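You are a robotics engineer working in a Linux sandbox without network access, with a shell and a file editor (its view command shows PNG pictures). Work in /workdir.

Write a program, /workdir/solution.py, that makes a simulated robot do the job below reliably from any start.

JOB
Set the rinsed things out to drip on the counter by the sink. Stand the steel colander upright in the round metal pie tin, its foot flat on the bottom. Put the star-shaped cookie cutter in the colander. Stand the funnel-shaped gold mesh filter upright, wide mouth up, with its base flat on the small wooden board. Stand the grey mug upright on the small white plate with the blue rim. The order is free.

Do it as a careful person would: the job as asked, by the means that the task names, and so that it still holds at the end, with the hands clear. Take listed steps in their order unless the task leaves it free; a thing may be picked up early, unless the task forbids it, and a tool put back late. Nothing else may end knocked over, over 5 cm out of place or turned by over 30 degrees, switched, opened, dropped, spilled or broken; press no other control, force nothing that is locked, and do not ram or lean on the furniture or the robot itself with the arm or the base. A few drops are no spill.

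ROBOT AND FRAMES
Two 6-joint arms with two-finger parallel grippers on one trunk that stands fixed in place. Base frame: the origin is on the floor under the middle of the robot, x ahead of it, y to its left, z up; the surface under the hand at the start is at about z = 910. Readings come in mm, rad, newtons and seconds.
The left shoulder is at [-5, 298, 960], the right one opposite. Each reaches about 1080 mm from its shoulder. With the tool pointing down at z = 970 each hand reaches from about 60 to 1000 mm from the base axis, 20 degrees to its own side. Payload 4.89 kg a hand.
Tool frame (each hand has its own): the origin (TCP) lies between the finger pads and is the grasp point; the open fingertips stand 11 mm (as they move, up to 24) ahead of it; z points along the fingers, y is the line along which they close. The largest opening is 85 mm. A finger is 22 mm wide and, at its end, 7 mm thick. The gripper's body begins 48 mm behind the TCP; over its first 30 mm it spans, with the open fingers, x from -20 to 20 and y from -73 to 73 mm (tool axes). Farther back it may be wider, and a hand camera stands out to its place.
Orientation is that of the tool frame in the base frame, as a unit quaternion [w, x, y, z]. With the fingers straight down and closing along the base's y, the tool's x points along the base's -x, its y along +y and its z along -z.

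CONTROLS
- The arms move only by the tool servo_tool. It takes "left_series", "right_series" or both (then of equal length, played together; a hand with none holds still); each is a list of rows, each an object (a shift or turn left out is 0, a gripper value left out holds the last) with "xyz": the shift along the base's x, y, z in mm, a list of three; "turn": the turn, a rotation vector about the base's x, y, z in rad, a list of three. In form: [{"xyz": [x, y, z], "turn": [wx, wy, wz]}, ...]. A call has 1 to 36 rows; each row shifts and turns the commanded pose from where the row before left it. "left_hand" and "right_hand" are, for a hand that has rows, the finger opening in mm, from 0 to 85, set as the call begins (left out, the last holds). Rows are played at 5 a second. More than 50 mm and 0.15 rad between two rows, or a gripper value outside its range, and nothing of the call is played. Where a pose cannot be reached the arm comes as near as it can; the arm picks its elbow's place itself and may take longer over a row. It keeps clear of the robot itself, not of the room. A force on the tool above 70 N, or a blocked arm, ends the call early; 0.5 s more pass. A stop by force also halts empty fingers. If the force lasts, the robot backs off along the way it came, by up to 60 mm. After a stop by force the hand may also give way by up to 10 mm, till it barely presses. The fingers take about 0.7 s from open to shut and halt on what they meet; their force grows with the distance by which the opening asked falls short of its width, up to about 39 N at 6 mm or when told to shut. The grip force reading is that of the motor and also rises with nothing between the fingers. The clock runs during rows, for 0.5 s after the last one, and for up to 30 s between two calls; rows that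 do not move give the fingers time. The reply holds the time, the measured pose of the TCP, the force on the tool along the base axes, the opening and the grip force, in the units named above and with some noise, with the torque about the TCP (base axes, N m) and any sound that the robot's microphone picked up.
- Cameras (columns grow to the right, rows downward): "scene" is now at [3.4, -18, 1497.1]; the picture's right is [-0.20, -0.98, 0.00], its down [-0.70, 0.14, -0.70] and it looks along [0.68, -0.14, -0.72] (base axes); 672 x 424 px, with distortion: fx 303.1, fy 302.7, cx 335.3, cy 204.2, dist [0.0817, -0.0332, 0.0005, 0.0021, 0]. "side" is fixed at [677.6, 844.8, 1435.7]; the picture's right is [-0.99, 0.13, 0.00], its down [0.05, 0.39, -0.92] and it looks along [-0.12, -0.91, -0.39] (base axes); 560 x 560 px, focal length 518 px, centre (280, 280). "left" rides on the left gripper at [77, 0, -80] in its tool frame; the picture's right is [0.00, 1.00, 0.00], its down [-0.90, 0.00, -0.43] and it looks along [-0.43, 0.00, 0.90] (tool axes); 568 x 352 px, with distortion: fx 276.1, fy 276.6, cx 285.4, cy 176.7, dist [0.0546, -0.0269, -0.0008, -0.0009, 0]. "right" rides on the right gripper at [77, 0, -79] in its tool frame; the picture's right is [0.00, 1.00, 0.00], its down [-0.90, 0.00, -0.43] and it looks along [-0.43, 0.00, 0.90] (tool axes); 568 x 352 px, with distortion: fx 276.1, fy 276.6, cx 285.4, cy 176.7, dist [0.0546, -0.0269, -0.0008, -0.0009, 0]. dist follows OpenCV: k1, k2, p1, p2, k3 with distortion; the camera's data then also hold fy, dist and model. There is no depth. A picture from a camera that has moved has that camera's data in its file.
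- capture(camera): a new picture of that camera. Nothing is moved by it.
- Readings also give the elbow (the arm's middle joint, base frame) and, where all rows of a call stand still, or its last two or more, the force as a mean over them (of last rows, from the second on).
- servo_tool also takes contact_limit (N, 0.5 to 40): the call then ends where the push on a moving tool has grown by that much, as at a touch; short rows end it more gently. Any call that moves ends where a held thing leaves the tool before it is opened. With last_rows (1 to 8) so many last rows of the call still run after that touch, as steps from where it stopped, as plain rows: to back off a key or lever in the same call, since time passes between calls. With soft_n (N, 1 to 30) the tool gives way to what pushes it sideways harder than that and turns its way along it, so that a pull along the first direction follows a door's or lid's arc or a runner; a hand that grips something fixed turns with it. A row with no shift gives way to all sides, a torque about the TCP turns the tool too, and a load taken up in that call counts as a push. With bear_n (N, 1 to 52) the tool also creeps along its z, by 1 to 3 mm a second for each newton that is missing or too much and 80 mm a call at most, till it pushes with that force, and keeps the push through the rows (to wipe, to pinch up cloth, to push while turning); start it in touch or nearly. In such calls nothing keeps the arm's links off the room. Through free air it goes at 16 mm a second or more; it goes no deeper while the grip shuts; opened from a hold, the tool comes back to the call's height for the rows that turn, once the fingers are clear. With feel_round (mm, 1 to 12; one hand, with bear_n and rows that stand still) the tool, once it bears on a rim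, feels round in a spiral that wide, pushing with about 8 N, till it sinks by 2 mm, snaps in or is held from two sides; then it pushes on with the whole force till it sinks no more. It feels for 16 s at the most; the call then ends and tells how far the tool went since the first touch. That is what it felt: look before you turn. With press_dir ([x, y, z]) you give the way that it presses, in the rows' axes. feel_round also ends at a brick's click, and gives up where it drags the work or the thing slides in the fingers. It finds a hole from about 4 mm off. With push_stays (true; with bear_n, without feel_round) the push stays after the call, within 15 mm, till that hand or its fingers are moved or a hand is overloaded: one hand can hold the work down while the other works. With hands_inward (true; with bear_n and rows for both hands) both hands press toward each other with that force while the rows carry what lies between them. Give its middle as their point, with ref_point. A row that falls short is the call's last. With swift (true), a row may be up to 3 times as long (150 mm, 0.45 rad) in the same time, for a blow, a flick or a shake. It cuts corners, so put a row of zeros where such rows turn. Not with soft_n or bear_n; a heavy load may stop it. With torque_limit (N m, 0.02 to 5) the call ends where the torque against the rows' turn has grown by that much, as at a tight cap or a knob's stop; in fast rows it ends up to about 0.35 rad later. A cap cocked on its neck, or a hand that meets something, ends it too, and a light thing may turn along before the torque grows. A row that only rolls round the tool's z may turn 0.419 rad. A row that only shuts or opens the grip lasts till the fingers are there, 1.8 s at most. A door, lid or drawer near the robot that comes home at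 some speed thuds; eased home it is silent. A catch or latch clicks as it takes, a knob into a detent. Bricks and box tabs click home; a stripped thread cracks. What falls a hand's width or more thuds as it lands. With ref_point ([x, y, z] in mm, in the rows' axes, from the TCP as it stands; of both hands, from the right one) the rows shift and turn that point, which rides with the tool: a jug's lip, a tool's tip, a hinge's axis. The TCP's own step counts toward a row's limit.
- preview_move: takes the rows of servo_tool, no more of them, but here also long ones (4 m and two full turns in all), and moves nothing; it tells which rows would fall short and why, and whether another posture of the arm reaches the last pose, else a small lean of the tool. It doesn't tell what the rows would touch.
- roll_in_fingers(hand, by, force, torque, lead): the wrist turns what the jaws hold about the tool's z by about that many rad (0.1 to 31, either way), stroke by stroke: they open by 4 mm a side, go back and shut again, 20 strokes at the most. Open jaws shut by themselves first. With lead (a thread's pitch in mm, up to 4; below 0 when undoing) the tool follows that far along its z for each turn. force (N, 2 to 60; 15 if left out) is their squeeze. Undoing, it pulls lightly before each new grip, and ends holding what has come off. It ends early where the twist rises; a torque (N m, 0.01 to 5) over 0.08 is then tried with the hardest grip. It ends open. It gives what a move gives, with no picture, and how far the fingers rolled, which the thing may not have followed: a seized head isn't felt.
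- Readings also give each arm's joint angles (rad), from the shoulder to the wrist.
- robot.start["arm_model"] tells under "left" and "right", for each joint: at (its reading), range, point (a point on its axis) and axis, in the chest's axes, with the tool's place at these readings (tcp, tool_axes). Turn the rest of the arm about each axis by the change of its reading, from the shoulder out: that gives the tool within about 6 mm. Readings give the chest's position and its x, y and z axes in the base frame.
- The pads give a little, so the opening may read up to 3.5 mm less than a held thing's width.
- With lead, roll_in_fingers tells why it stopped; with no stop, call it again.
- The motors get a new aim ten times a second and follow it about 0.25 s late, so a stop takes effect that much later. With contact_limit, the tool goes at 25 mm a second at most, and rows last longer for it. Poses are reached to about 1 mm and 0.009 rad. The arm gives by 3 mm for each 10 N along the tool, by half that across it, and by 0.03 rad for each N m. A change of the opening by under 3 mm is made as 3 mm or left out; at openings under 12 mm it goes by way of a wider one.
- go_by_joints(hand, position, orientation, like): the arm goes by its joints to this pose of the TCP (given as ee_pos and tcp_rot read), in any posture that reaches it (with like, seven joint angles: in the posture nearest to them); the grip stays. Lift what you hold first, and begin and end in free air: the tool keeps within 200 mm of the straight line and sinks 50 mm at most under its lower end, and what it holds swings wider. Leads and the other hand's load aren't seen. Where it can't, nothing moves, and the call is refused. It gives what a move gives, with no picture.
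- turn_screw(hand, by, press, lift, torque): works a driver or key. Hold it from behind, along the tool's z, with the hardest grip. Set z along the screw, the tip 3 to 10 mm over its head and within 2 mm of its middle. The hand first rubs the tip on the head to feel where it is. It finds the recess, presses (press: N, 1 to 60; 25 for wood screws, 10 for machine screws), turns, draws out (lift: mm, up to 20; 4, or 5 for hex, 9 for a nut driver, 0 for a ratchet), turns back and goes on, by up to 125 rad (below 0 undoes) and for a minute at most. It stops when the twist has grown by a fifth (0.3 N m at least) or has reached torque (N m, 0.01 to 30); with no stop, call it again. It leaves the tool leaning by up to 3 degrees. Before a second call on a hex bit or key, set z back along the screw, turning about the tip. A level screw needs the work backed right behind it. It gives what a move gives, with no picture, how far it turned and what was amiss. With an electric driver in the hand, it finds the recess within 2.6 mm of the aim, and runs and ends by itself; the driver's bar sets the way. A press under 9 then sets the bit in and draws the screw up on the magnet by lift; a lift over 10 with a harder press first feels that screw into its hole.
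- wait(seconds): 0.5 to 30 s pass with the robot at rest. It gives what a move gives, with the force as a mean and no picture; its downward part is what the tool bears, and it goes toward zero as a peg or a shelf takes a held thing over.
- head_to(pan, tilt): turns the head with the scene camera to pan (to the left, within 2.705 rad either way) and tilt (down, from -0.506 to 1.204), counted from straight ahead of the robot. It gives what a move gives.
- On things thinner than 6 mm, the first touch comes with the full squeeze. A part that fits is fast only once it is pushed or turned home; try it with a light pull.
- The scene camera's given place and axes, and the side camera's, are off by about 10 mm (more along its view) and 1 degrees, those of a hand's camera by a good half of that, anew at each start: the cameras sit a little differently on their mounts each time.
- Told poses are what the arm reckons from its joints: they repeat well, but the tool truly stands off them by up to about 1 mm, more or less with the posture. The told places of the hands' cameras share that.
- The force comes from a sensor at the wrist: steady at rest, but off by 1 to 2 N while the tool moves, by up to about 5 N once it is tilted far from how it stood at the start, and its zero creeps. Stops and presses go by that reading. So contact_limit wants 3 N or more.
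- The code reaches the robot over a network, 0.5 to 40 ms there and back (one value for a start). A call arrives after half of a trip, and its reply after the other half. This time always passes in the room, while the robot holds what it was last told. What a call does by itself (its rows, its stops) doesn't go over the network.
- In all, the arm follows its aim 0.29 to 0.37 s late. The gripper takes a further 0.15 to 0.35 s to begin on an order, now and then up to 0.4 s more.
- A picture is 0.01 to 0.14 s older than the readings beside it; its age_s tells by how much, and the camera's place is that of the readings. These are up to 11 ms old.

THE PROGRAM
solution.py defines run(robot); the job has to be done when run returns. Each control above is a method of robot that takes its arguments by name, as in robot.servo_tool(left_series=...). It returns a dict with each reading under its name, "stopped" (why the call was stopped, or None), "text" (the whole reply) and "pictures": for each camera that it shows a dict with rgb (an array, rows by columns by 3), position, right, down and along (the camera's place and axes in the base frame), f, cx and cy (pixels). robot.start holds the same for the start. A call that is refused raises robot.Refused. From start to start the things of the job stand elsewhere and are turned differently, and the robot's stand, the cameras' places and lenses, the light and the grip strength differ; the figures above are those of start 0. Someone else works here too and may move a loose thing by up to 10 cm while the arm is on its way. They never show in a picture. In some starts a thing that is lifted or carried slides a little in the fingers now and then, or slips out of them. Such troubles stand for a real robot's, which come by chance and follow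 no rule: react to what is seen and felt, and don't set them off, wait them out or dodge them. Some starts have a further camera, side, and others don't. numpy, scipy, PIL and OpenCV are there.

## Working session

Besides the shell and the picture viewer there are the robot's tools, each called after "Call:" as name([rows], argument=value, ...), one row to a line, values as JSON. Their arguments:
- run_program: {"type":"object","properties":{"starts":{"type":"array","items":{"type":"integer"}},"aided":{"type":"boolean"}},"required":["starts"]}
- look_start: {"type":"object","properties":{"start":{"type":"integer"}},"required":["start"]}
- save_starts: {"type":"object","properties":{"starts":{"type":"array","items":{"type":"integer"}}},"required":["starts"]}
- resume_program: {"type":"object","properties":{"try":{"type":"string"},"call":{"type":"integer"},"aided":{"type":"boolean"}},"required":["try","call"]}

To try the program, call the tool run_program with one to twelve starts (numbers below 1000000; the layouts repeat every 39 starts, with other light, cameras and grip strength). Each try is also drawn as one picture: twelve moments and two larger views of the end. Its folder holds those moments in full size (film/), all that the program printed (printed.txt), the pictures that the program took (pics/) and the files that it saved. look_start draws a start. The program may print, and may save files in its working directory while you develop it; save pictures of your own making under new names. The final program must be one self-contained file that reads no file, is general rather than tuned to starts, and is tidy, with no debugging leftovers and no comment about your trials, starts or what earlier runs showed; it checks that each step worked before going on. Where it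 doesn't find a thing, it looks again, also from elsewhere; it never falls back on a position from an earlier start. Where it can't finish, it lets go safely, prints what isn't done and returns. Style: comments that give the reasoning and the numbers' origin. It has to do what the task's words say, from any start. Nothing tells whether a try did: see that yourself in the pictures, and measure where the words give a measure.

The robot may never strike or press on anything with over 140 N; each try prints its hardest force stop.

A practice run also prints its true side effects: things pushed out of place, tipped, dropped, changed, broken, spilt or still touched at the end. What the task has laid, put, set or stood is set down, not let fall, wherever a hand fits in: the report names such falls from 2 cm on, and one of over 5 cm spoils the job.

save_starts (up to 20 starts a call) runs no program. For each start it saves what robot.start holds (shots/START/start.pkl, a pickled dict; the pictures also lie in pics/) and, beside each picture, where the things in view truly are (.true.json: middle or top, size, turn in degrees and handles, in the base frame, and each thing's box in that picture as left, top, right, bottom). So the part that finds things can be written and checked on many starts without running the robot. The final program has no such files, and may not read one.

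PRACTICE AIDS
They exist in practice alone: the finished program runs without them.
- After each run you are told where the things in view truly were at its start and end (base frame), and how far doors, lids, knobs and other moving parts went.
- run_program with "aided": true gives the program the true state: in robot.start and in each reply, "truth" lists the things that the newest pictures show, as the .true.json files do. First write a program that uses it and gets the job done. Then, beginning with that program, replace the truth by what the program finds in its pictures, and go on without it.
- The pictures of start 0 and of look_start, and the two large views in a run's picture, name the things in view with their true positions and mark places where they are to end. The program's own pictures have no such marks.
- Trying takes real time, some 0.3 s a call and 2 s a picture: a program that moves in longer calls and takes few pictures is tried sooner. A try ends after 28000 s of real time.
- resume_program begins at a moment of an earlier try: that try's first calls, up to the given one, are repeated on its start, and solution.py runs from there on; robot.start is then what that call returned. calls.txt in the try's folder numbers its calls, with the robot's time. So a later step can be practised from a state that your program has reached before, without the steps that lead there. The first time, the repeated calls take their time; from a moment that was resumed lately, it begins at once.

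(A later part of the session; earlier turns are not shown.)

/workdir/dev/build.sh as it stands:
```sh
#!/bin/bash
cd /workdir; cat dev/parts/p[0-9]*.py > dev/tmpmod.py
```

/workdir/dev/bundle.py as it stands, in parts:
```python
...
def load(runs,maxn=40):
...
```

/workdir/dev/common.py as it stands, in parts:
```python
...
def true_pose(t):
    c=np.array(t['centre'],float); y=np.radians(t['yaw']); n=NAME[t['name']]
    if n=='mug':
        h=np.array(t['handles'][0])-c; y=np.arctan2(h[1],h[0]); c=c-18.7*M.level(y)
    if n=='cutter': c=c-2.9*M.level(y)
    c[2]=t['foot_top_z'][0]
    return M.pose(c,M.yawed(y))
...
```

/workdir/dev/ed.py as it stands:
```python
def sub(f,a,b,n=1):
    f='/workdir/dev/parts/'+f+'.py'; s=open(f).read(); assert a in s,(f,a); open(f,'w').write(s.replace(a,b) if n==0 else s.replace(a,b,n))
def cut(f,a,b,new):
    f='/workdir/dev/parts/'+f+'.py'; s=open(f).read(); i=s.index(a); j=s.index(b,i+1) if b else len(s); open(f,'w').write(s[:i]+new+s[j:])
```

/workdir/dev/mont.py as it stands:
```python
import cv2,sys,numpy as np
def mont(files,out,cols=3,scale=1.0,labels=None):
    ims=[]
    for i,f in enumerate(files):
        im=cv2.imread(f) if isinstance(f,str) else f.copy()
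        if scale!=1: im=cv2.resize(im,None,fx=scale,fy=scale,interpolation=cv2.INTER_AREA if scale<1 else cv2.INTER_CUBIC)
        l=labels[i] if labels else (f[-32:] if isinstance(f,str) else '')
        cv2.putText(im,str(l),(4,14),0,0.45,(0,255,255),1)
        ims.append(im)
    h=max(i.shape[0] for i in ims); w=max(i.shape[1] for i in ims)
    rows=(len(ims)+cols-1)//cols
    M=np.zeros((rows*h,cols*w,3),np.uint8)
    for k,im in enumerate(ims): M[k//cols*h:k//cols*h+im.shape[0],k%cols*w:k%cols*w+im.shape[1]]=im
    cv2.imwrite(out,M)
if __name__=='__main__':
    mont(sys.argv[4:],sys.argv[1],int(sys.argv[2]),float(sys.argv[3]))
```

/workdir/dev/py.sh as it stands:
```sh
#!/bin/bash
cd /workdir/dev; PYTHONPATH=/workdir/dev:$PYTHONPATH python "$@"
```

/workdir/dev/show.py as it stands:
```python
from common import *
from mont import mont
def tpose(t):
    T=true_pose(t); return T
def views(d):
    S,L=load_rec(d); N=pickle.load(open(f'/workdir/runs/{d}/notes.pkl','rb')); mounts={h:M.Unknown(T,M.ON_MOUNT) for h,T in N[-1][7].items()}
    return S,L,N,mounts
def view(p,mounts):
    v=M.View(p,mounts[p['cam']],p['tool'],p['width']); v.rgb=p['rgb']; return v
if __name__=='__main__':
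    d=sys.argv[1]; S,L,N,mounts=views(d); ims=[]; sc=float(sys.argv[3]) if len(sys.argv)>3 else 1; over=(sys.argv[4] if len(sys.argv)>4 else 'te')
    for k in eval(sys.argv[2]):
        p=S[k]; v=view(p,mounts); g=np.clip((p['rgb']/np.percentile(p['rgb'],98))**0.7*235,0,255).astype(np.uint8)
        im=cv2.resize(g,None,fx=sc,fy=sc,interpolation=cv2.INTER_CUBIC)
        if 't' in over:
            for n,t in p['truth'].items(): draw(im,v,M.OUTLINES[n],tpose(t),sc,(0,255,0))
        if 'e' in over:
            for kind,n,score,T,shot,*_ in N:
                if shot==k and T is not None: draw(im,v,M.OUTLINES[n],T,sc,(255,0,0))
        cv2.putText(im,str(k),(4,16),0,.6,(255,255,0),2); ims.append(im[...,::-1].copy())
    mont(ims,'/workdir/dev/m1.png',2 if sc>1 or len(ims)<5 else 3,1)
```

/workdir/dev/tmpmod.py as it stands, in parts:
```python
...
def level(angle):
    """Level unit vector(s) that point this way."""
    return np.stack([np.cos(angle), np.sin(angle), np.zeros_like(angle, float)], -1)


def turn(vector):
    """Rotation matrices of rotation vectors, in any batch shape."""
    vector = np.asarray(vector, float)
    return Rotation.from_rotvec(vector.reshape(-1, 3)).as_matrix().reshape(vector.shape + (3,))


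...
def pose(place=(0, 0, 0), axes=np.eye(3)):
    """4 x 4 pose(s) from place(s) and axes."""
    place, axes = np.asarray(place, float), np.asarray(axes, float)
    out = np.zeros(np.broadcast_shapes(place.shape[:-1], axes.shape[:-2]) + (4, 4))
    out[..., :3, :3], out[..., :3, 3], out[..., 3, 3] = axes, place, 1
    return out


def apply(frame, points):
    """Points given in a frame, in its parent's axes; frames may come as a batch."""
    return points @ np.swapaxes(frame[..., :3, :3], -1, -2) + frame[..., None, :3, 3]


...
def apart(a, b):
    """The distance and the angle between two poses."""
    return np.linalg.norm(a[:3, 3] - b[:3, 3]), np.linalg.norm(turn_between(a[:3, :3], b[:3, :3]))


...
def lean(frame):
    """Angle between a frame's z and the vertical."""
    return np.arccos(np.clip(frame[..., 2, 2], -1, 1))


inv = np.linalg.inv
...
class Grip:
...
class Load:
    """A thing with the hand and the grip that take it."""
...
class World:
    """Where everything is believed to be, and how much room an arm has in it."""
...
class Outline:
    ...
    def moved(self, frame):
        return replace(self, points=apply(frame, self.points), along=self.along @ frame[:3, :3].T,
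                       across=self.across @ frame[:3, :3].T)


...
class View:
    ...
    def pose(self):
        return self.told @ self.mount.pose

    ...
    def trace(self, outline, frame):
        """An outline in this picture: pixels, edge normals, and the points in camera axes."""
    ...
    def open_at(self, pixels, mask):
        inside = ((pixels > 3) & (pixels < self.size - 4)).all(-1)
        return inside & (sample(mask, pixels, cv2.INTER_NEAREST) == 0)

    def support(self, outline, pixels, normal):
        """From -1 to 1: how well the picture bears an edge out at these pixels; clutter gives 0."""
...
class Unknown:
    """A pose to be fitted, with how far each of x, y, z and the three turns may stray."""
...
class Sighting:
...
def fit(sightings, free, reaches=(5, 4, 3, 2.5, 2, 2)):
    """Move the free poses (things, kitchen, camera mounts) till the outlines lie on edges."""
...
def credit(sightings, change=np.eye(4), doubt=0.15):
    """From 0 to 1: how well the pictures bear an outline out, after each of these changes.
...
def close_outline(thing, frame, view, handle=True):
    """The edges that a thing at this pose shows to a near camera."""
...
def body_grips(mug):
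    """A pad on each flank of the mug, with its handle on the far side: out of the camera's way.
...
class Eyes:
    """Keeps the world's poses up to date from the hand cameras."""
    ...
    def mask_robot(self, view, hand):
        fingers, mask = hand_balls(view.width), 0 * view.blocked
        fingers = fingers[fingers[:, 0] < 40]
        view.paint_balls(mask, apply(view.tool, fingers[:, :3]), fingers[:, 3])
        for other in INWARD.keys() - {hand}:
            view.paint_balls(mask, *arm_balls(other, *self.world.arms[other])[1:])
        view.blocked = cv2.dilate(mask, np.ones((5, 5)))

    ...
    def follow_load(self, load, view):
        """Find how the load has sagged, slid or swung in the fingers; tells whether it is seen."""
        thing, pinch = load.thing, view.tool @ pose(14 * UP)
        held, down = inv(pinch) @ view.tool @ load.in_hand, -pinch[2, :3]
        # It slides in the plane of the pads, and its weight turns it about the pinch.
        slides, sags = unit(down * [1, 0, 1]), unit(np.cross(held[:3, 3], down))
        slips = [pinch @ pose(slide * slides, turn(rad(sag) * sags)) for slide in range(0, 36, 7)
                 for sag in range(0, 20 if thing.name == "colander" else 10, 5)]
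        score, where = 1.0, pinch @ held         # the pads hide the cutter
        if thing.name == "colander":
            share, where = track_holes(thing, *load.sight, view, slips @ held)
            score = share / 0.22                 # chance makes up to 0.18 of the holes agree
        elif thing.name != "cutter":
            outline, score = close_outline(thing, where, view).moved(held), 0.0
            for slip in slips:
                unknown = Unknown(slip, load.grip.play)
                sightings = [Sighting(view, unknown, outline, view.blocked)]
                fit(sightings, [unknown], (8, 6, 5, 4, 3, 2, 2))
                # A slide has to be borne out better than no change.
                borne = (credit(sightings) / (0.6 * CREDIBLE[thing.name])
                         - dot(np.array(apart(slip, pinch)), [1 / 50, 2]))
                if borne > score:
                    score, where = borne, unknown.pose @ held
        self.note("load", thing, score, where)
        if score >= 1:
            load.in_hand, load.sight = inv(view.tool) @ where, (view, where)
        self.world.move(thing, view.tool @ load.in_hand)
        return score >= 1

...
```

```bash
cd /workdir/dev; sed -n 200,357p parts/p5_plan.py; cat parts/p6_rig.py parts/p1_arm.py
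```

```text
    """One pad on a point of the star and one in the notch opposite, 3 or 8 mm over its foot."""
    grips = []
    for point, slant, high, flip in itertools.product(
            range(5), rad([0, 15, -15, 30, -30, 40, -40]), (3, 8), (1, -1)):
        out = level(point * 2 * np.pi / 5)
        y, z = flip * out, np.sin(slant) * np.cross(UP, out) - np.cos(slant) * UP
        tip = 4 * out + (high + 11 * abs(np.sin(slant))) * UP + 5 * z * [1, 1, 0]
        grips.append(Grip(pose(tip - fingertip(52) * z, np.c_[np.cross(y, z), y, z]),
                          76.0, 52.0, 50.0, 10 * slant**2 + 2 * (high - 3)))
    return grips


def edge_grips():
    """For the cutter on its edge: a pad on each face, from a point to just past the middle."""
    grips = []
    for point, slant, flip in itertools.product(range(5), rad([0, 14, -14, 28, -28]), (1, -1)):
        y, z = flip * UP, -level(point * 2 * np.pi / 5 + slant)
        grips.append(Grip(pose(10 * UP + (4 - fingertip(20)) * z, np.c_[np.cross(y, z), y, z]),
                          44.0, 20.0, 55.0, 20 * slant**2))
    return grips


def grips_for(thing):
    """Yields lists of grips with one opening each, the better kinds first."""
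    if thing.name == "cutter":
        grips = star_grips() if lean(thing.pose) < rad(60) else edge_grips()
    elif thing.name == "colander":
        grips = rim_grips(thing, 116.0, rad(17), 46.0, 5.0, 44.0, [0, 15, -15])
    elif thing.name == "filter":
        grips = rim_grips(thing, 54.8, rad(25.7), 27.0, 2.0, 30.0, [0, 20, -20, 32, -32, 42, -42])
    else:
        yield body_grips(thing)
        grips = rim_grips(thing, 37.6, 0.0, 27.0, 4.0, 34.0, [0, 25, -25, 35, -35, 41, -41, 47, -47, 52, -52])
    yield grips
    # Where a neighbour stands close, the fingers are opened only 5 mm to each side.
    narrow = max(grip.closed for grip in grips) + 10 + 8 * (thing.name == "colander")
    yield [replace(grip, opening=narrow) for grip in grips]


def backed(tool, by):
    return tool @ pose(-np.multiply.outer(by, UP))


def seat(target):
    """Where the foot of a thing goes on a target."""
    return target.place + target.floor * UP


def least_room(world, hand, tools, width, **how):
    """The room at tool poses of any batch shape; those out of reach are not worked out."""
    joints = joints_for(hand, tools)
    room, within = np.full(joints.shape[:-1], -np.inf), spare(joints) > 0
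    if within.any():
        room[within] = np.concatenate([world.room(hand, part, width, alone=True, **how) for part in
                                       np.array_split(joints[within], within.sum() // 300 + 1)])
    return room


def room_to_take(world, hand, thing, grips):
    """For each grip the room on the way in and on the way up."""
    tools, opening = np.array([grip.tool for grip in grips]), grips[0].opening
    lengths = np.array([grip.way_in for grip in grips])
    way = [backed(thing.pose @ tools, share * lengths) for share in (0, 0.4, 1)]
    room = least_room(world, hand, np.array(way), opening, at=[thing.name]).min(0)
    way = way_up(thing)[0][:, None] @ tools
    room = np.minimum(room, least_room(world, hand, way, opening, at=[thing.name], but=[thing]).min(0))
    pads = apply(thing.pose @ tools, hand_balls(opening)[:PADS, :3])
    grounded = (pads[..., 2] - world.ground(pads)).min(-1) < 3.5     # the middles of 4.5 mm balls
    return np.where(grounded | rolls_over(joints_for(hand, way)), -np.inf, room)


def rolls_over(way):
    """Whether the wrist would have to pass the end of its roll along a way of joint angles."""
    return (np.abs(np.diff(way[..., 5], axis=0)) > 2).any(0)


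def ways_to_set(world, load, target):
    """Stances just over the target from which a load can be set down, and what each is worth."""
    hand, grip, start = load.hand, load.grip, load.thing.stance
    clearance = target.height - target.floor + lift_for(load.thing)
    yaws = start[3] + rad(np.arange(-180, 181, 15))
    stances = np.c_[np.tile(seat(target), (len(yaws), 1)), yaws]
    tools = load.tool_at(stances)
    at = [target.name, load.thing.name]
    room = least_room(world, hand, np.array([shifted(tools, share * clearance * UP)
                                             for share in (0, 0.5, 1)]),
                      grip.closed, load=load, at=at).min(0)
    if room.max() > 0:
        room = np.minimum(room, least_room(world, hand, np.array([tools, backed(tools, grip.way_in)]),
                                           grip.opening, at=at, but=[load.thing]).min(0))
    way = joints_for(hand, load.tool_at(np.linspace(start, stances, 12)))
    room[rolls_over(way)] = -np.inf
    value = worth(room, way[-1]) - 3 * np.abs(yaws - start[3])
    return stances + [0, 0, clearance, 0], np.where(room < TIGHT_GAP, -np.inf, value)


def worth(room, joints):
    """Room counts up to 25 mm; joints are better kept 0.3 rad inside their range."""
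    return np.minimum(room, 25) - 20 * np.maximum(0.3 - spare(joints), 0)


def plan_delivery(world, load, target, start):
    """A way for a load from this stance to just over the target."""
    stances, value = ways_to_set(world, load, target)
    for i in np.argsort(-value)[:min(2, np.isfinite(value).sum())]:
        with contextlib.suppress(NoRoom):
            return plan_carry(world, load, start, stances[i], target)
    raise NoRoom(f"there is no room to take the {load.thing.name} to the {target.name}")


def plan_loads(world, thing, target):
    """Yields hands and grips that can take a thing and set it on the target, the best first."""
    for grips in grips_for(thing):
        yield from best_loads(world, thing, target, grips)


def best_loads(world, thing, target, grips):
    plans = []
    for hand in INWARD:
        room = room_to_take(world, hand, thing, grips)
        tools = thing.pose @ np.array([grip.tool for grip in grips])
        taking = worth(room, joints_for(hand, tools)) - [grip.awkward for grip in grips]
        for tool in world.failed:        # the next try is better made from another side
            taking -= 12 * (np.linalg.norm(tools[:, :3, 3] - tool[:3, 3], axis=-1) < 40) * (
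                tools[:, :3, 2] @ tool[:3, 2] > np.cos(rad(18)))
        for i in np.argsort(-taking)[:90]:
            if room[i] < TIGHT_GAP or (len(plans) > 8 and taking[i] + 25 < max(p[0] for p in plans)):
                continue
            load = Load(thing, hand, grips[i])
            setting = ways_to_set(world, load, target)[1].max()
            if np.isfinite(setting):
                plans.append((taking[i] + setting, load))
    for _, load in sorted(plans, key=lambda plan: -plan[0])[:6]:
        with contextlib.suppress(NoRoom):
            plan_delivery(world, load, target, way_up(thing)[1])
            yield load


def plan_look(world, hand, point, distance, slant, not_from):
    """(worth, tool pose) of the best look at a point from this far, about this far off plumb."""
    axes = np.array([yawed(way) @ turn([0, -tilt, 0]) @ np.diag([-1.0, 1, -1]) @ yawed(roll)
                     for tilt in rad([0, 15, 30, 45, 60])
                     for way in (rad(np.arange(0, 360, 20)) if tilt else [0.0])
                     for roll in rad(np.arange(0, 360, 20))])
    # The point goes 7 degrees above the picture's middle, away from the fingers.
    sight = axes @ CAMERA_AXES @ unit(np.array([0, -0.12, 1]))
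    axes, sight = axes[sight[:, 2] < -0.6], sight[sight[:, 2] < -0.6]
    eyes = point - distance * sight
    tools = pose(eyes - axes @ CAMERA_PLACE, axes)
    room, joints = least_room(world, hand, tools, FULL_OPEN), joints_for(hand, tools)
    travel = np.linalg.norm((joints - world.arms[hand][0]) * JOINT_MM, axis=-1)
    score = worth(room, joints) - 25 * np.abs(np.arccos(-sight[:, 2]) - slant) - travel / 120
    for eye in not_from:
        score -= 30 * np.exp(-np.linalg.norm(eyes - eye, axis=-1) / 70)
    score[room < SAFE_GAP] = -np.inf
    return score.max(), tools[score.argmax()]


# ---------------------------------------------------------------- moving

# Paces in mm and rad a row, of which there are five a second (the limit is 50 and 0.15).
BRISK, STEADY, SLOW, CREEP = (42.0, 0.13), (20.0, 0.08), (8.0, 0.04), (1.5, 0.02)
TOUCH = 4.0                  # N; the reading of a moving tool is off by up to 2


class Rig:
    """The robot, driven by the poses of its tools.  One arm is out at a time."""

    def __init__(self, robot, world):
        self.robot, self.world = robot, world
        self.note(robot.start)

    def note(self, reply):
        self.reply = reply
        self.world.arms = {hand: (joints_for(hand, self.tool(hand)), self.width(hand))
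                           for hand in INWARD}

    def tool(self, hand):
        axes = Rotation.from_quat(np.roll(self.reply[hand + "_tcp_rot"], -1)).as_matrix()
        return pose(self.reply[hand + "_ee_pos"], axes)

    def width(self, hand):
        return float(np.clip(self.reply[hand + "_width"], 0, FULL_OPEN))

    def picture(self, camera):
        return self.robot.capture(camera=camera)["pictures"][camera]

    def play(self, hand, tools, **options):
        """One row for each tool pose; returns why the call stopped early, or None."""
        rows = [{"xyz": (b[:3, 3] - a[:3, 3]).tolist(),
                 "turn": turn_between(a[:3, :3], b[:3, :3]).tolist()}
                for a, b in zip([self.tool(hand), *tools], tools)]
        self.note(self.robot.servo_tool(**{hand + "_series": rows}, **options))
        if "left the tool" in (self.reply["stopped"] or ""):
            raise Slipped(f"what the {hand} hand held has slipped out")
        return self.reply["stopped"]

    def open_to(self, hand, width):
        self.play(hand, [self.tool(hand)], **{hand + "_hand": float(width)})

    def follow(self, hand, tool_at, pace, **options):
        """Go along tool_at(0 to 1), easing in and out; returns why it stopped early, or None."""
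        probe = tool_at(np.linspace(0, 1, 13))
        # Also small corrections, which are not planned, must keep off the furniture.
        room = self.world.room(hand, joints_for(hand, probe), self.width(hand),
                               at=["worktop"], but=self.world.known())
        if room.min() < min(room[0], 2) - 2:
            raise NoRoom(f"the {hand} arm would come too near the furniture")
        need = max((np.array(apart(a, b)) / pace).max() for a, b in zip(probe, probe[1:]))
        count = int(np.ceil(12 * need)) + 2
        steps = np.minimum(np.minimum(np.arange(count) + 1, count - np.arange(count)), 3)
        tools = tool_at(np.cumsum(steps) / steps.sum())
        for part in np.array_split(tools, (count + 35) // 36):
            if self.play(hand, part, **options):
                return self.reply["stopped"]
            # A row out of reach is not reported as a stop.
            shift, twist = apart(self.tool(hand), part[-1])
            if shift > 6 or twist > 0.05:
                raise Trouble(f"the {hand} hand fell {shift:.0f} mm and {twist:.2f} rad short")
        return None

    def glide(self, hand, goal, pace=SLOW, **options):
        """Go straight to a tool pose; returns why it stopped early, or None."""
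        start = self.tool(hand)
        shift, twist = goal[:3, 3] - start[:3, 3], turn_between(start[:3, :3], goal[:3, :3])
        return self.follow(hand, lambda share: pose(start[:3, 3] + np.outer(share, shift),
                                                    turn(np.outer(share, twist)) @ start[:3, :3]),
                           pace, **options)

    def travel(self, hand, path, tool_of, pace, **options):
        """Go along the legs of a planned path."""
        for a, b in zip(path, path[1:]):
            stopped = self.follow(hand, lambda share: tool_of(a + np.outer(share, b - a)),
                                  pace, **options)
            if stopped:
                raise Trouble(f"the {hand} arm was stopped on its way: {stopped}")

    def swing(self, hand, goal, width):
        """Take an empty hand to these joint angles by a clear way."""
        start = self.world.arms[hand][0]
        if np.abs((goal - start) * JOINT_MM).max() < 8 and abs(self.width(hand) - width) < 3:
            return
        path = plan_swing(self.world, hand, goal, width)
        self.travel(hand, path, lambda joints: arm_at(hand, joints)[0], BRISK,
                    **{hand + "_hand": float(width)})

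    def park(self, hand):
        self.swing(hand, PARKED, self.width(hand))

    def go(self, hand, tool, width=FULL_OPEN):
        """Take an empty hand to a tool pose, once the other one is out of the way."""
        for other in INWARD.keys() - {hand}:
            self.park(other)
        self.swing(hand, joints_for(hand, tool), width)


# ---------------------------------------------------------------- the arms
# Lengths are read off robot.start["arm_model"]: the first axis stands at
# (60, +-420), the shoulder at z = 960; upper arm 425, forearm 392, then the
# wrist's steps of 134 (inward), 100 and 242 (to the TCP).

INWARD = {"left": -1.0, "right": 1.0}
# The joints are kept off the ends of their ranges, and off the stretched elbow and
# the flat wrist, where small steps of the tool need large steps of the joints.
JOINT_USE = np.array([[-1.7, 1.7], [-1.0, 1.7], [0.35, 2.6],
                      [-0.9, 4.5], [0.45, 2.69], [-2.98, 2.98]])
# An idle arm waits folded before its own shoulder, fingers down, 200 mm over the counter.
PARKED = np.array([-0.25, -0.68, 2.07, 1.39, 1.571, 0.0])
FULL_OPEN = 85.0
PADS = 24                    # so many of a hand's balls, the first ones, cover its pads
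# Those of the links' balls that cover the upper arm and the forearm, and how far
# the robot keeps its gripper from them.
OWN_ARM, OWN_GAP = np.r_[0:6, 18:31], np.repeat([50, 8], [6, 13])
CAMERA_PLACE = np.array([77.0, 0.0, -80.0])
CAMERA_AXES = np.array([[0, -0.903, -0.43], [1, 0, 0], [0, -0.43, 0.903]])


def shoulder(hand):
    return np.array([60.0, -420.0 * INWARD[hand], 960.0])


def joints_for(hand, tool):
    """Joint angles for tool pose(s), elbow up; an elbow angle of 0 means out of reach."""
    side, x, y, z = INWARD[hand], tool[..., :3, 0], tool[..., :3, 1], tool[..., :3, 2]
    wrist = tool[..., :3, 3] - 242 * z - shoulder(hand)
    radius = np.maximum(np.hypot(wrist[..., 0], wrist[..., 1]), 134)
    pan = np.arctan2(wrist[..., 1], wrist[..., 0]) - side * np.arcsin(134 / radius)
    ahead, across = level(pan), level(pan + np.pi / 2)
    step = unit(np.cross(z, across))
    far, high = dot(wrist - 100 * step, ahead), (wrist - 100 * step)[..., 2]
    elbow = np.arccos(np.clip((far**2 + high**2 - 425**2 - 392**2) / (2 * 425 * 392), -1, 1))
    lift = np.arctan2(far, high) - np.arctan2(392 * np.sin(elbow), 425 + 392 * np.cos(elbow))
    pitch = lift + elbow - np.arctan2(-step[..., 2], dot(step, ahead))
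    swing = np.arccos(np.clip(side * dot(z, across), -1, 1))
    roll = side * np.arctan2(dot(y, step), -dot(x, step))
    return np.stack([side * pan, lift, elbow, pitch, swing, roll], -1)


def arm_at(hand, joints):
    """Tool pose(s) and the links, as (from, to, radius, number of balls), at these angles."""
    side = INWARD[hand]
    pan, lift, elbow, pitch, swing, roll = (joints[..., i, None] for i in range(6))
    ahead, inward = level(side * pan[..., 0]), side * level(side * pan[..., 0] + np.pi / 2)
    base = shoulder(hand) + 0 * ahead
    knee = base + 425 * (np.sin(lift) * ahead + np.cos(lift) * UP)
    cuff = knee + 392 * (np.sin(lift + elbow) * ahead + np.cos(lift + elbow) * UP)
    dip = lift + elbow - pitch
    step = np.cos(dip) * ahead - np.sin(dip) * UP
    z = np.cos(swing) * inward - np.sin(swing) * (np.sin(dip) * ahead + np.cos(dip) * UP)
    x = -np.cos(roll) * step + side * np.sin(roll) * np.cross(step, z)
    wrist = cuff + 134 * inward + 100 * step
    # Radii as seen in pictures of the arm, a little ample so that the balls
    # also cover the edges of the flat end caps.
    links = [(base + 138 * inward, knee + 138 * inward, 62, 6),
             (knee + 165 * inward, knee, 72, 3),
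             (wrist - 128 * step, wrist - 50 * step, 54, 3),
             (wrist - 28 * z, wrist + 20 * z, 54, 2),
             (wrist + 55 * z, wrist + 140 * z, 44, 4),
             (knee, cuff, 50, 9),
             (cuff - 15 * inward, cuff + 134 * inward, 54, 4)]
    return pose(wrist + 242 * z, np.stack([x, np.cross(z, x), z], -1)), links


def fingertip(width):
    """How far the fingertips stand ahead of the TCP: 11 mm open, 24 shut, on 57.5 mm links."""
    return np.sqrt(57.5**2 - (width / 2 - 5.7)**2) - 33.0


def hand_balls(width):
    """Balls (x, y, z, radius) in the tool frame: PADS for the pads, then linkage and camera."""
    tip, half, shut = fingertip(width), width / 2, 1 - width / FULL_OPEN
    balls = [(x, s * (half + 4), tip - back, 4.5)
             for s in (-1, 1) for x in (-7.5, 0, 7.5) for back in (3.5, 13, 23, 33)]
    for s, t in itertools.product((-1, 1), repeat=2):
        balls += [(5 * t, s * (half + 11), tip - 32, 7),
                  (14 * t, s * (half + 7.5), tip - 45, 6),
                  (6 * t, s * (half + 24), tip - 50, 10),
                  (9 * t, s * (half / 2 + 10), tip / 2 - 62, 13),
                  (4 * t, s * (half / 2 + 40), -63 + 17 * shut, 14),
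                  (4 * t, s * (60 - 6 * shut), -86 + 20 * shut, 16)]
    balls += [(0, 0, -92, 40), (50, 0, -100, 16)]
    balls += [(x, y, z, 20) for x, z in ((74, -94), (92, -88)) for y in (-12, 12)]
    return np.array(balls, float)


def arm_balls(hand, joints, width):
    """Tool pose(s), and centres and radii of balls that cover the hand and then the arm."""
    tool, links = arm_at(hand, joints)
    gripper = hand_balls(width)
    centres, radii = [apply(tool, gripper[:, :3])], [gripper[:, 3]]
    for start, end, radius, count in links:
        centres.append(np.linspace(start, end, count, axis=-2))
        radii.append(np.full(count, radius))
    return tool, np.concatenate(centres, -2), np.concatenate(radii)
```

```bash
cd /workdir/dev; cat > /tmp/e.py <<'EOF'
from ed import *
sub('p7_eyes','''            outline, score = close_outline(thing, where, view).moved(held), 0.0
            for slip in slips:
                unknown = Unknown(slip, load.grip.play)
                sightings = [Sighting(view, unknown, outline, view.blocked)]
                fit(sightings, [unknown], (8, 6, 5, 4, 3, 2, 2))
''','''            score = 0.0
            for slip in slips:
                unknown = Unknown(slip, load.grip.play)
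                for reaches in ((8, 6, 5, 4), (3, 2, 2)):
                    outline = close_outline(thing, unknown.pose @ held, view).moved(held)
                    sightings = [Sighting(view, unknown, outline, view.blocked)]
                    fit(sightings, [unknown], reaches)
''')
EOF
cp tmpmod.py tmpmod_old.py; ./py.sh /tmp/e.py; bash build.sh
cat > t_rep2.py <<'EOF'
from show import *
import importlib
class FR: pass
nm=sys.argv[2]; MM=importlib.import_module(os.environ.get('MOD','tmpmod')); allerr=[]
for d in sorted([x for g in sys.argv[1].split(',') for x in glob.glob('/workdir/runs/'+g)],key=lambda d:int(d.split('start')[1])):
    d=os.path.basename(d); S,L,N,mounts=views(d); w=MM.World(); w.kitchen=N[-1][8]; w.surveyed=True; w.arms={h:(M.PARKED,85.) for h in M.INWARD}
    E=MM.Eyes(FR(),w); E.mounts=mounts; th=w.things[nm]; ld=None; out=[]; last=None; res={}
    E.note=lambda k,t,s,T: res.update(s=s,T=T)
    for kind,n,score,T,shot,call,poses,*_ in N:
        if n!=nm or kind not in('confirm','load'): continue
        p=S[shot]; v=view(p,mounts); E.mask_robot(v,p['cam']); t=p['truth'].get(nm)
        def err(T): return (M.apply(T,np.array([[18.7*(nm=='mug'),0,t['size'][2]/2]]))[0]-t['centre']) if t else np.zeros(3)
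        if kind=='confirm':
            ld=None; last=T; lv=v
            for k,P in poses.items(): w.things[k].pose=P
        else:
            if ld is None:
                g=MM.Grip(M.inv(last)@p['tool'],85,78,65,0); th.pose=last; out.append('\n   ' + ('B' if p['width']>60 else 'r'))
                if nm=='mug' and p['width']>60: g.play=eval(sys.argv[3]) if len(sys.argv)>3 else MM.body_grips(th)[0].play
                ld=MM.Load(th,p['cam'],g); ld.sight=(lv,last)
            E.follow_load(ld,v); T=res['T']
            if t: allerr.append((res['s'],np.linalg.norm(err(T)),abs(np.degrees(M.lean(T))-t['tilt']),p['width']>60))
            out.append(f"|{res['s']:.1f} {np.linalg.norm(err(T)):.0f} {np.degrees(M.lean(T)):.0f}/{t['tilt'] if t else '?'}")
    if os.environ.get('V'): print(d[4:],' '.join(out),flush=True)
A=np.array(allerr,float)
for k in (0,1):
    B=A[A[:,3]==k]
    if len(B): print('body' if k else 'rim',len(B),'score<1:',(B[:,0]<1).sum(),'score p10 %.2f'%np.percentile(B[:,0],10),'err mean %.1f p90 %.1f max %.1f'%(B[:,1].mean(),np.percentile(B[:,1],90),B[:,1].max()),'lean err mean %.1f p90 %.1f max %.1f'%(B[:,2].mean(),np.percentile(B[:,2],90),B[:,2].max()))
EOF
(V=1 MOD=tmpmod_old ./py.sh t_rep2.py '020_start53' mug; MOD=tmpmod_old ./py.sh t_rep2.py '020_*,019_*,018_*' mug) > /tmp/o1 & (V=1 ./py.sh t_rep2.py '020_start53' mug; ./py.sh t_rep2.py '020_*,019_*,018_*' mug) > /tmp/o2; wait; cat /tmp/o1 /tmp/o2
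```

```text
start53 
   B |1.8 3 4/0 |1.7 5 5/1 |1.8 6 0/5 |0.9 14 6/4 |1.0 14 7/4 |0.6 11 7/8 |0.6 12 2/9 
   B |1.6 2 17/16 |1.0 6 22/14 |1.2 7 6/6 |1.0 7 4/6 |1.0 9 4/9 |1.0 9 4/9 |1.1 6 4/9 
   B |1.9 2 18/16 |2.2 3 18/16 |1.8 3 1/2 |1.9 3 1/2 |2.0 4 3/1 |2.1 4 0/4 |2.1 4 0/4 |1.9 4 3/4 |1.7 2 1/1 |1.8 4 1/1 |1.8 3 0/1 |1.8 3 0/1 |1.9 3 0/2 
   B |1.7 4 16/16 |1.8 4 11/13 |1.9 5 1/3 |2.2 3 1/2 |1.8 4 1/3
body 32 score<1: 7 score p10 0.97 err mean 5.4 p90 10.5 max 14.2 lean err mean 2.5 p90 5.4 max 7.9
rim 8 score<1: 0 score p10 1.95 err mean 1.8 p90 2.5 max 2.6 lean err mean 1.1 p90 1.7 max 1.7
body 359 score<1: 10 score p10 1.27 err mean 3.4 p90 5.0 max 14.2 lean err mean 4.3 p90 7.4 max 8.7
start53 
   B |1.9 3 4/0 |1.7 5 5/1 |1.8 6 0/5 |0.9 14 6/4 |1.0 14 7/4 |0.7 11 7/8 |0.6 13 1/9 
   B |1.6 2 17/16 |0.8 1 15/14 |0.6 9 4/6 |0.5 6 5/6 |0.7 7 3/9 |0.7 7 3/9 |0.9 7 4/9 
   B |2.2 3 17/16 |2.2 3 18/16 |1.8 3 1/2 |2.0 3 1/2 |1.8 3 5/1 |2.0 3 3/4 |2.0 3 2/4 |2.0 3 2/4 |1.9 2 3/1 |2.0 3 3/1 |1.8 3 2/1 |1.8 3 2/1 |2.0 3 3/2 
   B |1.7 4 16/16 |1.7 4 11/13 |1.9 5 1/3 |2.2 3 1/2 |1.9 4 1/3
body 32 score<1: 9 score p10 0.67 err mean 5.2 p90 10.4 max 14.1 lean err mean 2.4 p90 5.2 max 8.0
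rim 8 score<1: 0 score p10 1.95 err mean 1.8 p90 2.5 max 2.6 lean err mean 1.1 p90 1.7 max 1.7
body 359 score<1: 9 score p10 1.26 err mean 3.5 p90 5.2 max 14.1 lean err mean 4.4 p90 7.6 max 8.7
```

```bash
cd /workdir/dev; V=1 ./py.sh t_rep2.py '020_*' mug | cut -c1-260
```

```text
start53 
   B |1.9 3 4/0 |1.7 5 5/1 |1.8 6 0/5 |0.9 14 6/4 |1.0 14 7/4 |0.7 11 7/8 |0.6 13 1/9 
   B |1.6 2 17/16 |0.8 1 15/14 |0.6 9 4/6 |0.5 6 5/6 |0.7 7 3/9 |0.7 7 3/9 |0.9 7 4/9 
   B |2.2 3 17/16 |2.2 3 18/16 |1.8 3 1/2 |2.0 3 1/2 |1.8 3 5/1 |2.0 3 3/4 |2.0 3 2/4 |2.0 3 2/4 |1.9 2 3/1 |2.0 3 3/1 |1.8 3 2/1 |1.8 3 2/1 |2.0 3 3/2 
   B |1.7 4 16/16 |1.7 4 11/13 |1.9 5 1/3 |2.2 3 1/2 |1.9 4 1/3
start54 
   B |2.1 3 1/0 |1.7 3 1/1 |1.5 3 1/1 |1.4 3 0/0 |1.3 5 0/1 |1.3 4 1/1
start56 
   B |1.9 2 1/0 |1.7 3 0/1 |1.7 3 2/1 |1.6 3 1/1 |1.9 3 1/0
start57 
   B |2.3 3 2/0 |2.3 4 1/2 |2.4 4 0/2 |2.3 3 0/2 |2.4 4 0/3
start59 
   B |2.3 2 1/0 |2.1 3 0/1 |2.2 3 0/1 |2.0 3 0/1 |2.0 2 0/0
start60 
   B |1.9 1 2/0 |1.7 2 0/1 |1.8 2 2/0 |1.8 2 1/1 |1.6 3 1/1 |1.8 3 1/1
start61 
   B |1.6 1 2/0 |1.5 2 1/1 |1.4 2 0/1 |1.4 2 0/1 |1.9 1 1/1
start62 
   B |1.8 2 0/0 |1.9 2 1/0 |1.3 2 2/1 |1.6 2 0/1 |1.5 2 0/0
start65 
   r |2.4 1 1/0 |2.7 1 0/1 |2.0 2 0/1 |2.4 3 0/1 |2.0 2 1/2 |1.9 2 0/2 |2.0 2 0/2 |2.4 2 0/1
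start66 
   B |1.6 1 1/0 |1.8 3 1/1 |1.5 3 1/1 |1.3 3 4/2 |1.4 3 0/2 |1.3 4 1/2 |1.4 4 1/1
start67 
   B |2.3 2 1/0 |1.7 2 1/0 |1.2 3 3/1 |1.5 3 2/1 |1.6 2 5/1
start68 
   B |2.1 1 2/0 |1.9 2 0/2 |2.1 3 1/2 |1.7 3 0/1 |1.8 3 1/1
rim 8 score<1: 0 score p10 1.95 err mean 1.8 p90 2.5 max 2.6 lean err mean 1.1 p90 1.7 max 1.7
body 86 score<1: 9 score p10 0.96 err mean 3.6 p90 5.7 max 14.1 lean err mean 1.5 p90 3.2 max 8.0
```

```bash
cd /workdir/dev; V=1 ./py.sh t_rep2.py '018_*,019_*' mug | cut -c1-200
```

```text
start4 
   B |1.7 0 3/0 |1.8 1 3/0 |2.0 2 1/1 |1.9 3 1/1 |1.8 2 0/1 |1.8 2 5/6 |2.2 3 5/6 |2.0 2 6/6
start23 
   B |2.4 2 1/0 |1.9 3 1/0 |1.4 4 3/1 |1.7 4 3/5 |1.3 3 4/5 |1.7 3 4/5
start49 
   B |2.1 1 1/0 |2.0 2 1/0 |1.8 2 0/1 |1.8 1 2/0 |1.9 2 2/0 |1.7 2 4/5 |1.8 1 5/5 |1.6 1 5/5
start51 
   B |1.6 2 1/0 |1.7 2 0/0 |1.3 2 2/2 |1.6 3 2/2 |1.8 2 0/0
start52 
   B |2.1 1 2/0 |2.1 1 1/1 |2.1 1 2/2 |2.1 2 1/1 |1.9 2 1/1 |2.0 1 1/0
start55 
   B |1.0 1 2/2 |1.1 1 4/1 |1.0 2 3/8 |1.0 2 1/9 |1.4 3 1/7 |1.6 5 0/8 |1.6 5 1/8 |1.6 5 1/7 |1.4 5 1/9 |1.3 4 1/8 |1.5 5 1/8 |1.3 5 1/8 |1.4 4 2/8 |1.5 5 2/8 |1.3 5 2/8 |1.2 5 1/8 |1.5 6 0/8 |1.4 5 1
   B |1.0 2 4/2 |1.3 3 6/1 |1.5 4 3/7 |1.6 3 2/6 |1.8 3 0/7 |1.8 3 0/7 |1.7 4 2/8 |1.8 3 0/7 |1.7 3 1/7 |1.7 3 1/7 |1.8 3 1/8 |2.0 3 1/7 |2.0 3 0/8 |2.0 3 0/7 |2.0 3 0/8 |2.0 3 1/8 |2.0 3 1/8 |2.0 3 1
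   B |1.2 0 2/2 |1.2 1 5/1 |1.6 3 1/8 |1.6 2 1/9 |1.3 4 1/9 |1.8 4 1/8 |1.5 4 0/8 |1.5 5 2/9 |1.5 5 1/9 |1.6 5 1/8 |1.7 5 1/7 |1.6 5 1/7 |1.6 5 1/7 |1.7 5 2/8 |1.7 5 2/8 |1.6 5 1/8 |1.7 5 2/8 |1.7 6 1
   B |1.3 1 1/2 |1.3 1 2/3 |1.5 2 2/8 |1.6 2 3/8 |1.5 4 1/9 |1.3 4 2/8 |1.2 5 1/8 |1.5 5 1/8 |1.3 5 1/8 |1.3 5 1/8 |1.6 5 1/8 |1.4 5 1/7 |1.3 4 1/7 |1.6 5 1/8 |1.5 5 1/8 |1.5 5 1/7 |1.5 5 0/7 |1.5 4 0
   B |1.4 1 2/2 |1.2 1 4/1 |1.3 2 1/7 |1.7 2 2/8 |1.3 3 1/8 |1.7 4 0/8 |1.7 3 1/8 |1.7 2 1/8 |1.6 4 1/8 |1.8 3 1/8 |1.8 3 1/8 |1.8 3 1/8 |1.8 3 1/8 |1.8 4 1/8 |1.7 3 1/8 |1.9 3 1/8 |1.8 3 1/8 |1.9 3 1
   B |1.2 2 1/2 |1.2 3 4/1 |1.8 3 1/8 |1.3 4 1/9 |1.3 5 3/10 |1.7 4 2/8 |1.6 4 1/8 |1.4 4 1/8 |1.3 4 2/9 |1.6 3 2/7 |1.8 4 0/8 |1.8 3 0/8 |1.8 3 1/8 |1.7 3 0/8 |1.9 3 0/8 |1.9 3 0/9 |1.8 4 1/8 |1.8 3 
   B |1.5 1 3/2 |1.3 2 1/1 |1.8 3 1/1 |1.9 3 1/2 |1.8 3 1/3 |1.8 4 1/1 |2.0 3 2/2
start58 
   B |1.2 3 3/0 |1.5 2 1/2 |1.7 2 1/3 |1.5 1 0/2 |1.2 2 2/1
start63 
   B |2.2 2 1/0 |2.2 3 1/2 |2.1 3 1/1 |1.4 3 1/1 |1.3 2 2/3 |1.8 3 1/1
start64 
   B |1.2 1 2/0 |1.1 2 2/1 |1.3 3 2/2 |1.4 2 2/2 |1.6 2 2/2 |1.7 2 1/2 |1.5 2 2/2 |1.6 2 1/2 |1.5 3 1/1 
   B |1.1 1 2/0 |1.4 3 3/0 |1.3 3 10/7 |1.5 2 11/8 |1.6 2 9/6 |1.3 2 10/6 |1.3 3 9/6
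body 273 score<1: 0 score p10 1.27 err mean 3.4 p90 5.2 max 6.5 lean err mean 5.3 p90 7.7 max 8.7
```

```bash
cd /workdir/dev; cat ../runs/018_start55/printed.txt | cut -c1-200 | head -30; grep -n "mug" ../runs/018_start55/trace.txt | cut -c1-170 | head -30
```

```text
the mug is not seen where it should be; looking again
the mug does not come to stand on the plate; looking again
the mug does not come to stand on the plate; looking again
the mug does not come to stand on the plate; looking again
the mug does not come to stand on the plate; looking again
the mug does not come to stand on the plate; looking again
the mug is not seen where it should be; looking again
the mug does not come to stand on the plate; looking again
17:#18 p7 find mug 1.52 at [826.4, 281.3, 921.0] yaw -0 lean 0.0 err [20.1, 18.2, -0.5] true yaw -90 tilt 2
18:#18 p7 handle mug 0.01 at [826.4, 281.3, 921.0] yaw -92 lean 0.0 err [0.8, -0.4, -0.5] true yaw -90 tilt 2
21:#18 p7 handle mug 0.01 at [826.5, 281.5, 921.2] yaw -92 lean 0.0 err [0.9, -0.2, -0.3] true yaw -90 tilt 2
24:#21 p8 handle mug 0.02 at [826.5, 281.5, 921.2] yaw 78 lean 0.0 err [5.4, 36.8, -0.3] true yaw -90 tilt 2
26:#23 p9 handle mug 0.04 at [826.5, 281.5, 921.2] yaw -92 lean 0.0 err [0.9, -0.2, -0.3] true yaw -90 tilt 2
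115:#104 p41 confirm mug 1.24 at [826.0, 282.2, 921.4] yaw -91 lean 0.0 err [0.8, 0.5, -0.1] true yaw -90 tilt 2
117:#106 p42 confirm mug 0.79 at [823.8, 282.4, 921.3] yaw -88 lean 0.0 err [-0.6, 0.7, -0.2] true yaw -90 tilt 2
124:#113 p43 find mug 1.42 at [826.7, 281.6, 921.1] yaw -0 lean 0.0 err [20.4, 18.6, -0.4] true yaw -90 tilt 2
125:#113 p43 handle mug 0.17 at [826.7, 281.6, 921.1] yaw -91 lean 0.0 err [1.5, -0.1, -0.4] true yaw -90 tilt 2
126:#113 p43 handle mug 0.17 at [826.7, 281.6, 921.1] yaw -91 lean 0.0 err [1.5, -0.1, -0.4] true yaw -90 tilt 2
131:#118 p44 confirm mug 1.02 at [826.2, 281.8, 921.2] yaw -91 lean 0.0 err [1.0, 0.1, -0.3] true yaw -90 tilt 2
133:#120 p45 confirm mug 0.68 at [824.9, 281.8, 921.3] yaw -89 lean 0.0 err [0.1, 0.1, -0.2] true yaw -90 tilt 2
135:#122 p46 load mug 1.36 at [825.1, 285.0, 923.5] yaw -91 lean 3.5 err [-0.1, 0.4, 0.8] true yaw -90 tilt 2
137:#124 p47 load mug 1.38 at [826.1, 288.0, 949.5] yaw -89 lean 8.3 err [-0.8, -0.1, 1.9] true yaw -90 tilt 1
139:#126 p48 load mug 1.20 at [825.7, 284.0, 946.6] yaw -91 lean 0.9 err [-1.2, -0.3, 2.2] true yaw -91 tilt 8
141:#128 p49 load mug 1.08 at [835.7, 235.6, 948.4] yaw -112 lean 1.3 err [-1.6, -0.9, 3.3] true yaw -111 tilt 9
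143:#130 p50 load mug 1.58 at [846.9, 190.6, 948.0] yaw -131 lean 0.5 err [-2.8, -0.6, 3.3] true yaw -130 tilt 7
145:#132 p51 load mug 1.47 at [858.6, 146.9, 947.6] yaw -150 lean 1.4 err [-1.9, 0.6, 3.8] true yaw -150 tilt 8
147:#134 p52 load mug 1.59 at [866.6, 97.1, 948.4] yaw -173 lean 1.9 err [-3.0, 2.0, 4.3] true yaw -172 tilt 8
149:#136 p53 load mug 1.35 at [829.9, 70.0, 948.3] yaw 170 lean 0.9 err [-2.2, 2.5, 3.5] true yaw 171 tilt 7
151:#138 p54 load mug 1.37 at [790.8, 43.4, 949.6] yaw 152 lean 1.1 err [-1.1, 3.4, 4.4] true yaw 153 tilt 9
153:#140 p55 load mug 1.26 at [752.0, 13.2, 947.8] yaw 134 lean 0.9 err [-0.2, 3.0, 4.4] true yaw 135 tilt 8
158:#144 p56 load mug 1.37 at [752.4, 13.7, 927.7] yaw 134 lean 0.0 err [-0.5, 3.2, 4.2] true yaw 135 tilt 8
159:#144 p56 touch mug 9.23 at [752.4, 13.7, 927.7] yaw 134 lean 0.0 err [-0.5, 3.2, 4.2] true yaw 135 tilt 8
162:#146 p57 load mug 1.25 at [751.9, 12.8, 947.6] yaw 134 lean 0.7 err [-0.6, 3.7, 4.1] true yaw 135 tilt 8
165:#148 p58 load mug 1.25 at [751.3, 13.6, 948.5] yaw 134 lean 0.4 err [-0.4, 3.1, 4.1] true yaw 135 tilt 8
170:#152 p59 load mug 1.39 at [752.2, 14.0, 927.9] yaw 134 lean 0.4 err [0.2, 4.1, 4.5] true yaw 135 tilt 8
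171:#152 p59 touch mug 9.41 at [752.2, 14.0, 927.9] yaw 134 lean 0.4 err [0.2, 4.1, 4.5] true yaw 135 tilt 8
174:#154 p60 load mug 1.26 at [751.7, 14.1, 948.8] yaw 134 lean 0.3 err [-0.1, 3.4, 4.4] true yaw 135 tilt 8
177:#156 p61 load mug 1.28 at [752.4, 12.6, 948.0] yaw 134 lean 0.3 err [0.1, 4.0, 4.4] true yaw 135 tilt 8
```

```bash
cd /workdir/dev; cat > t_dbg.py <<'EOF'
from show import *
class FR: pass
ims=[]
for a in sys.argv[1:]:
    d,k=a.split(':'); k=int(k); S,L,N,mounts=views(d); p=S[k]; v=view(p,mounts); w=M.World(); w.arms={h:(M.PARKED,85.) for h in M.INWARD}
    E=M.Eyes(FR(),w); E.mask_robot(v,p['cam']); th=w.things['mug']; t=p['truth']['mug']; T0=true_pose(t); best=[]
    for way in np.radians(np.arange(0,360,30)):
        R=M.turn(np.radians(t['tilt'])*M.level(way))@T0[:3,:3]
        T=M.pose(np.array(t['centre'])-R@[18.7,0,t['size'][2]/2],R); u=M.Unknown(T,(1,1,1,.02,.02,.02))
        for reaches in ((5,4,3),(2,2)):
            s=[M.Sighting(v,u,M.close_outline(th,u.pose,v),v.blocked)]; M.fit(s,[u],reaches)
        best.append((M.credit(s)/.228,u.pose,T))
    sc,T,Ti=max(best,key=lambda b:b[0]); print(a,'scores',np.array([b[0] for b in best]),'lean',np.degrees(M.lean(T)),'moved',M.apart(T,Ti)[0])
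    H=M.inv(v.tool)@T; print('  in tool',H[:3,3],'axis',np.round(H[:3,2],2).tolist(), 'rim in tool',M.apply(H,np.array([[0,0,96.]])))
    im=np.clip((p['rgb']/np.percentile(p['rgb'],98))**0.6*235,0,255).astype(np.uint8); sc=2
    im=cv2.resize(im,None,fx=sc,fy=sc,interpolation=cv2.INTER_CUBIC)
    o=M.close_outline(th,T,v); px,nr,_=v.trace(o,T); sup=v.support(o,px,nr); op=v.open_at(px,v.blocked)
    for q,s_,o_ in zip(px,sup,op):
        if o_: cv2.circle(im,(int((q[0]+.5)*sc),int((q[1]+.5)*sc)),2,(0,255,0) if s_>.3 else (255,0,0) if s_<0 else (255,255,0),-1)
    im=im[0:,280:860]
    cv2.putText(im,a[9:],(4,16),0,.6,(255,255,0),2); ims.append(im[...,::-1].copy())
mont(ims,'/workdir/dev/m1.png',3,1)
EOF
./py.sh t_dbg.py 020_start53:46 020_start53:49 020_start53:51 020_start53:63 020_start53:64 020_start53:68
```

```text
020_start53:46 scores [1.4 1.4 1.4 1.4 1.4 1.4 1.4 1.4 1.4 1.4 1.4 1.4] lean 1.8843077430300816 moved 1.37341803207279
  in tool [43.1 -0.1 53.8] axis [-0.65, -0.0, -0.76] rim in tool [[-18.9  -0.2 -19.5]]
020_start53:49 scores [2.1 2.1 1.5 1.  1.2 1.1 1.3 1.3 1.3 1.3 1.8 2.1] lean 4.3190207796797395 moved 0.7775389931396783
  in tool [47.6  5.8 80.4] axis [-0.58, -0.07, -0.81] rim in tool [[-7.7 -0.7  2.2]]
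020_start53:51 scores [1.  0.7 1.  0.7 0.6 0.5 0.6 0.5 0.3 1.3 2.1 2.2] lean 8.665222727733852 moved 1.1617802225428955
  in tool [48.4  6.7 79.2] axis [-0.58, -0.08, -0.81] rim in tool [[-7.3 -1.   1.4]]
020_start53:63 scores [1.5 0.9 0.2 0.1 0.1 0.1 0.1 0.2 0.1 0.1 0.2 1.6] lean 16.536164194520325 moved 1.1483303735515653
  in tool [-41.8   7.8  56.4] axis [0.63, -0.11, -0.77] rim in tool [[ 19.1  -2.8 -17.1]]
020_start53:64 scores [1.7 0.9 0.5 0.5 0.7 0.5 0.4 0.2 0.2 0.2 0.5 1.3] lean 14.669828338300348 moved 1.1064624328171104
  in tool [-63.7   2.   64.4] axis [0.69, -0.03, -0.73] rim in tool [[ 2.1 -1.2 -5.4]]
020_start53:68 scores [0.3 0.5 0.8 0.8 1.3 1.4 1.2 1.1 0.6 0.4 0.2 0.2] lean 8.509599521584702 moved 1.3142302353976714
  in tool [-64.5   3.6  63.8] axis [0.7, -0.05, -0.72] rim in tool [[ 2.5 -1.3 -4.9]]
```

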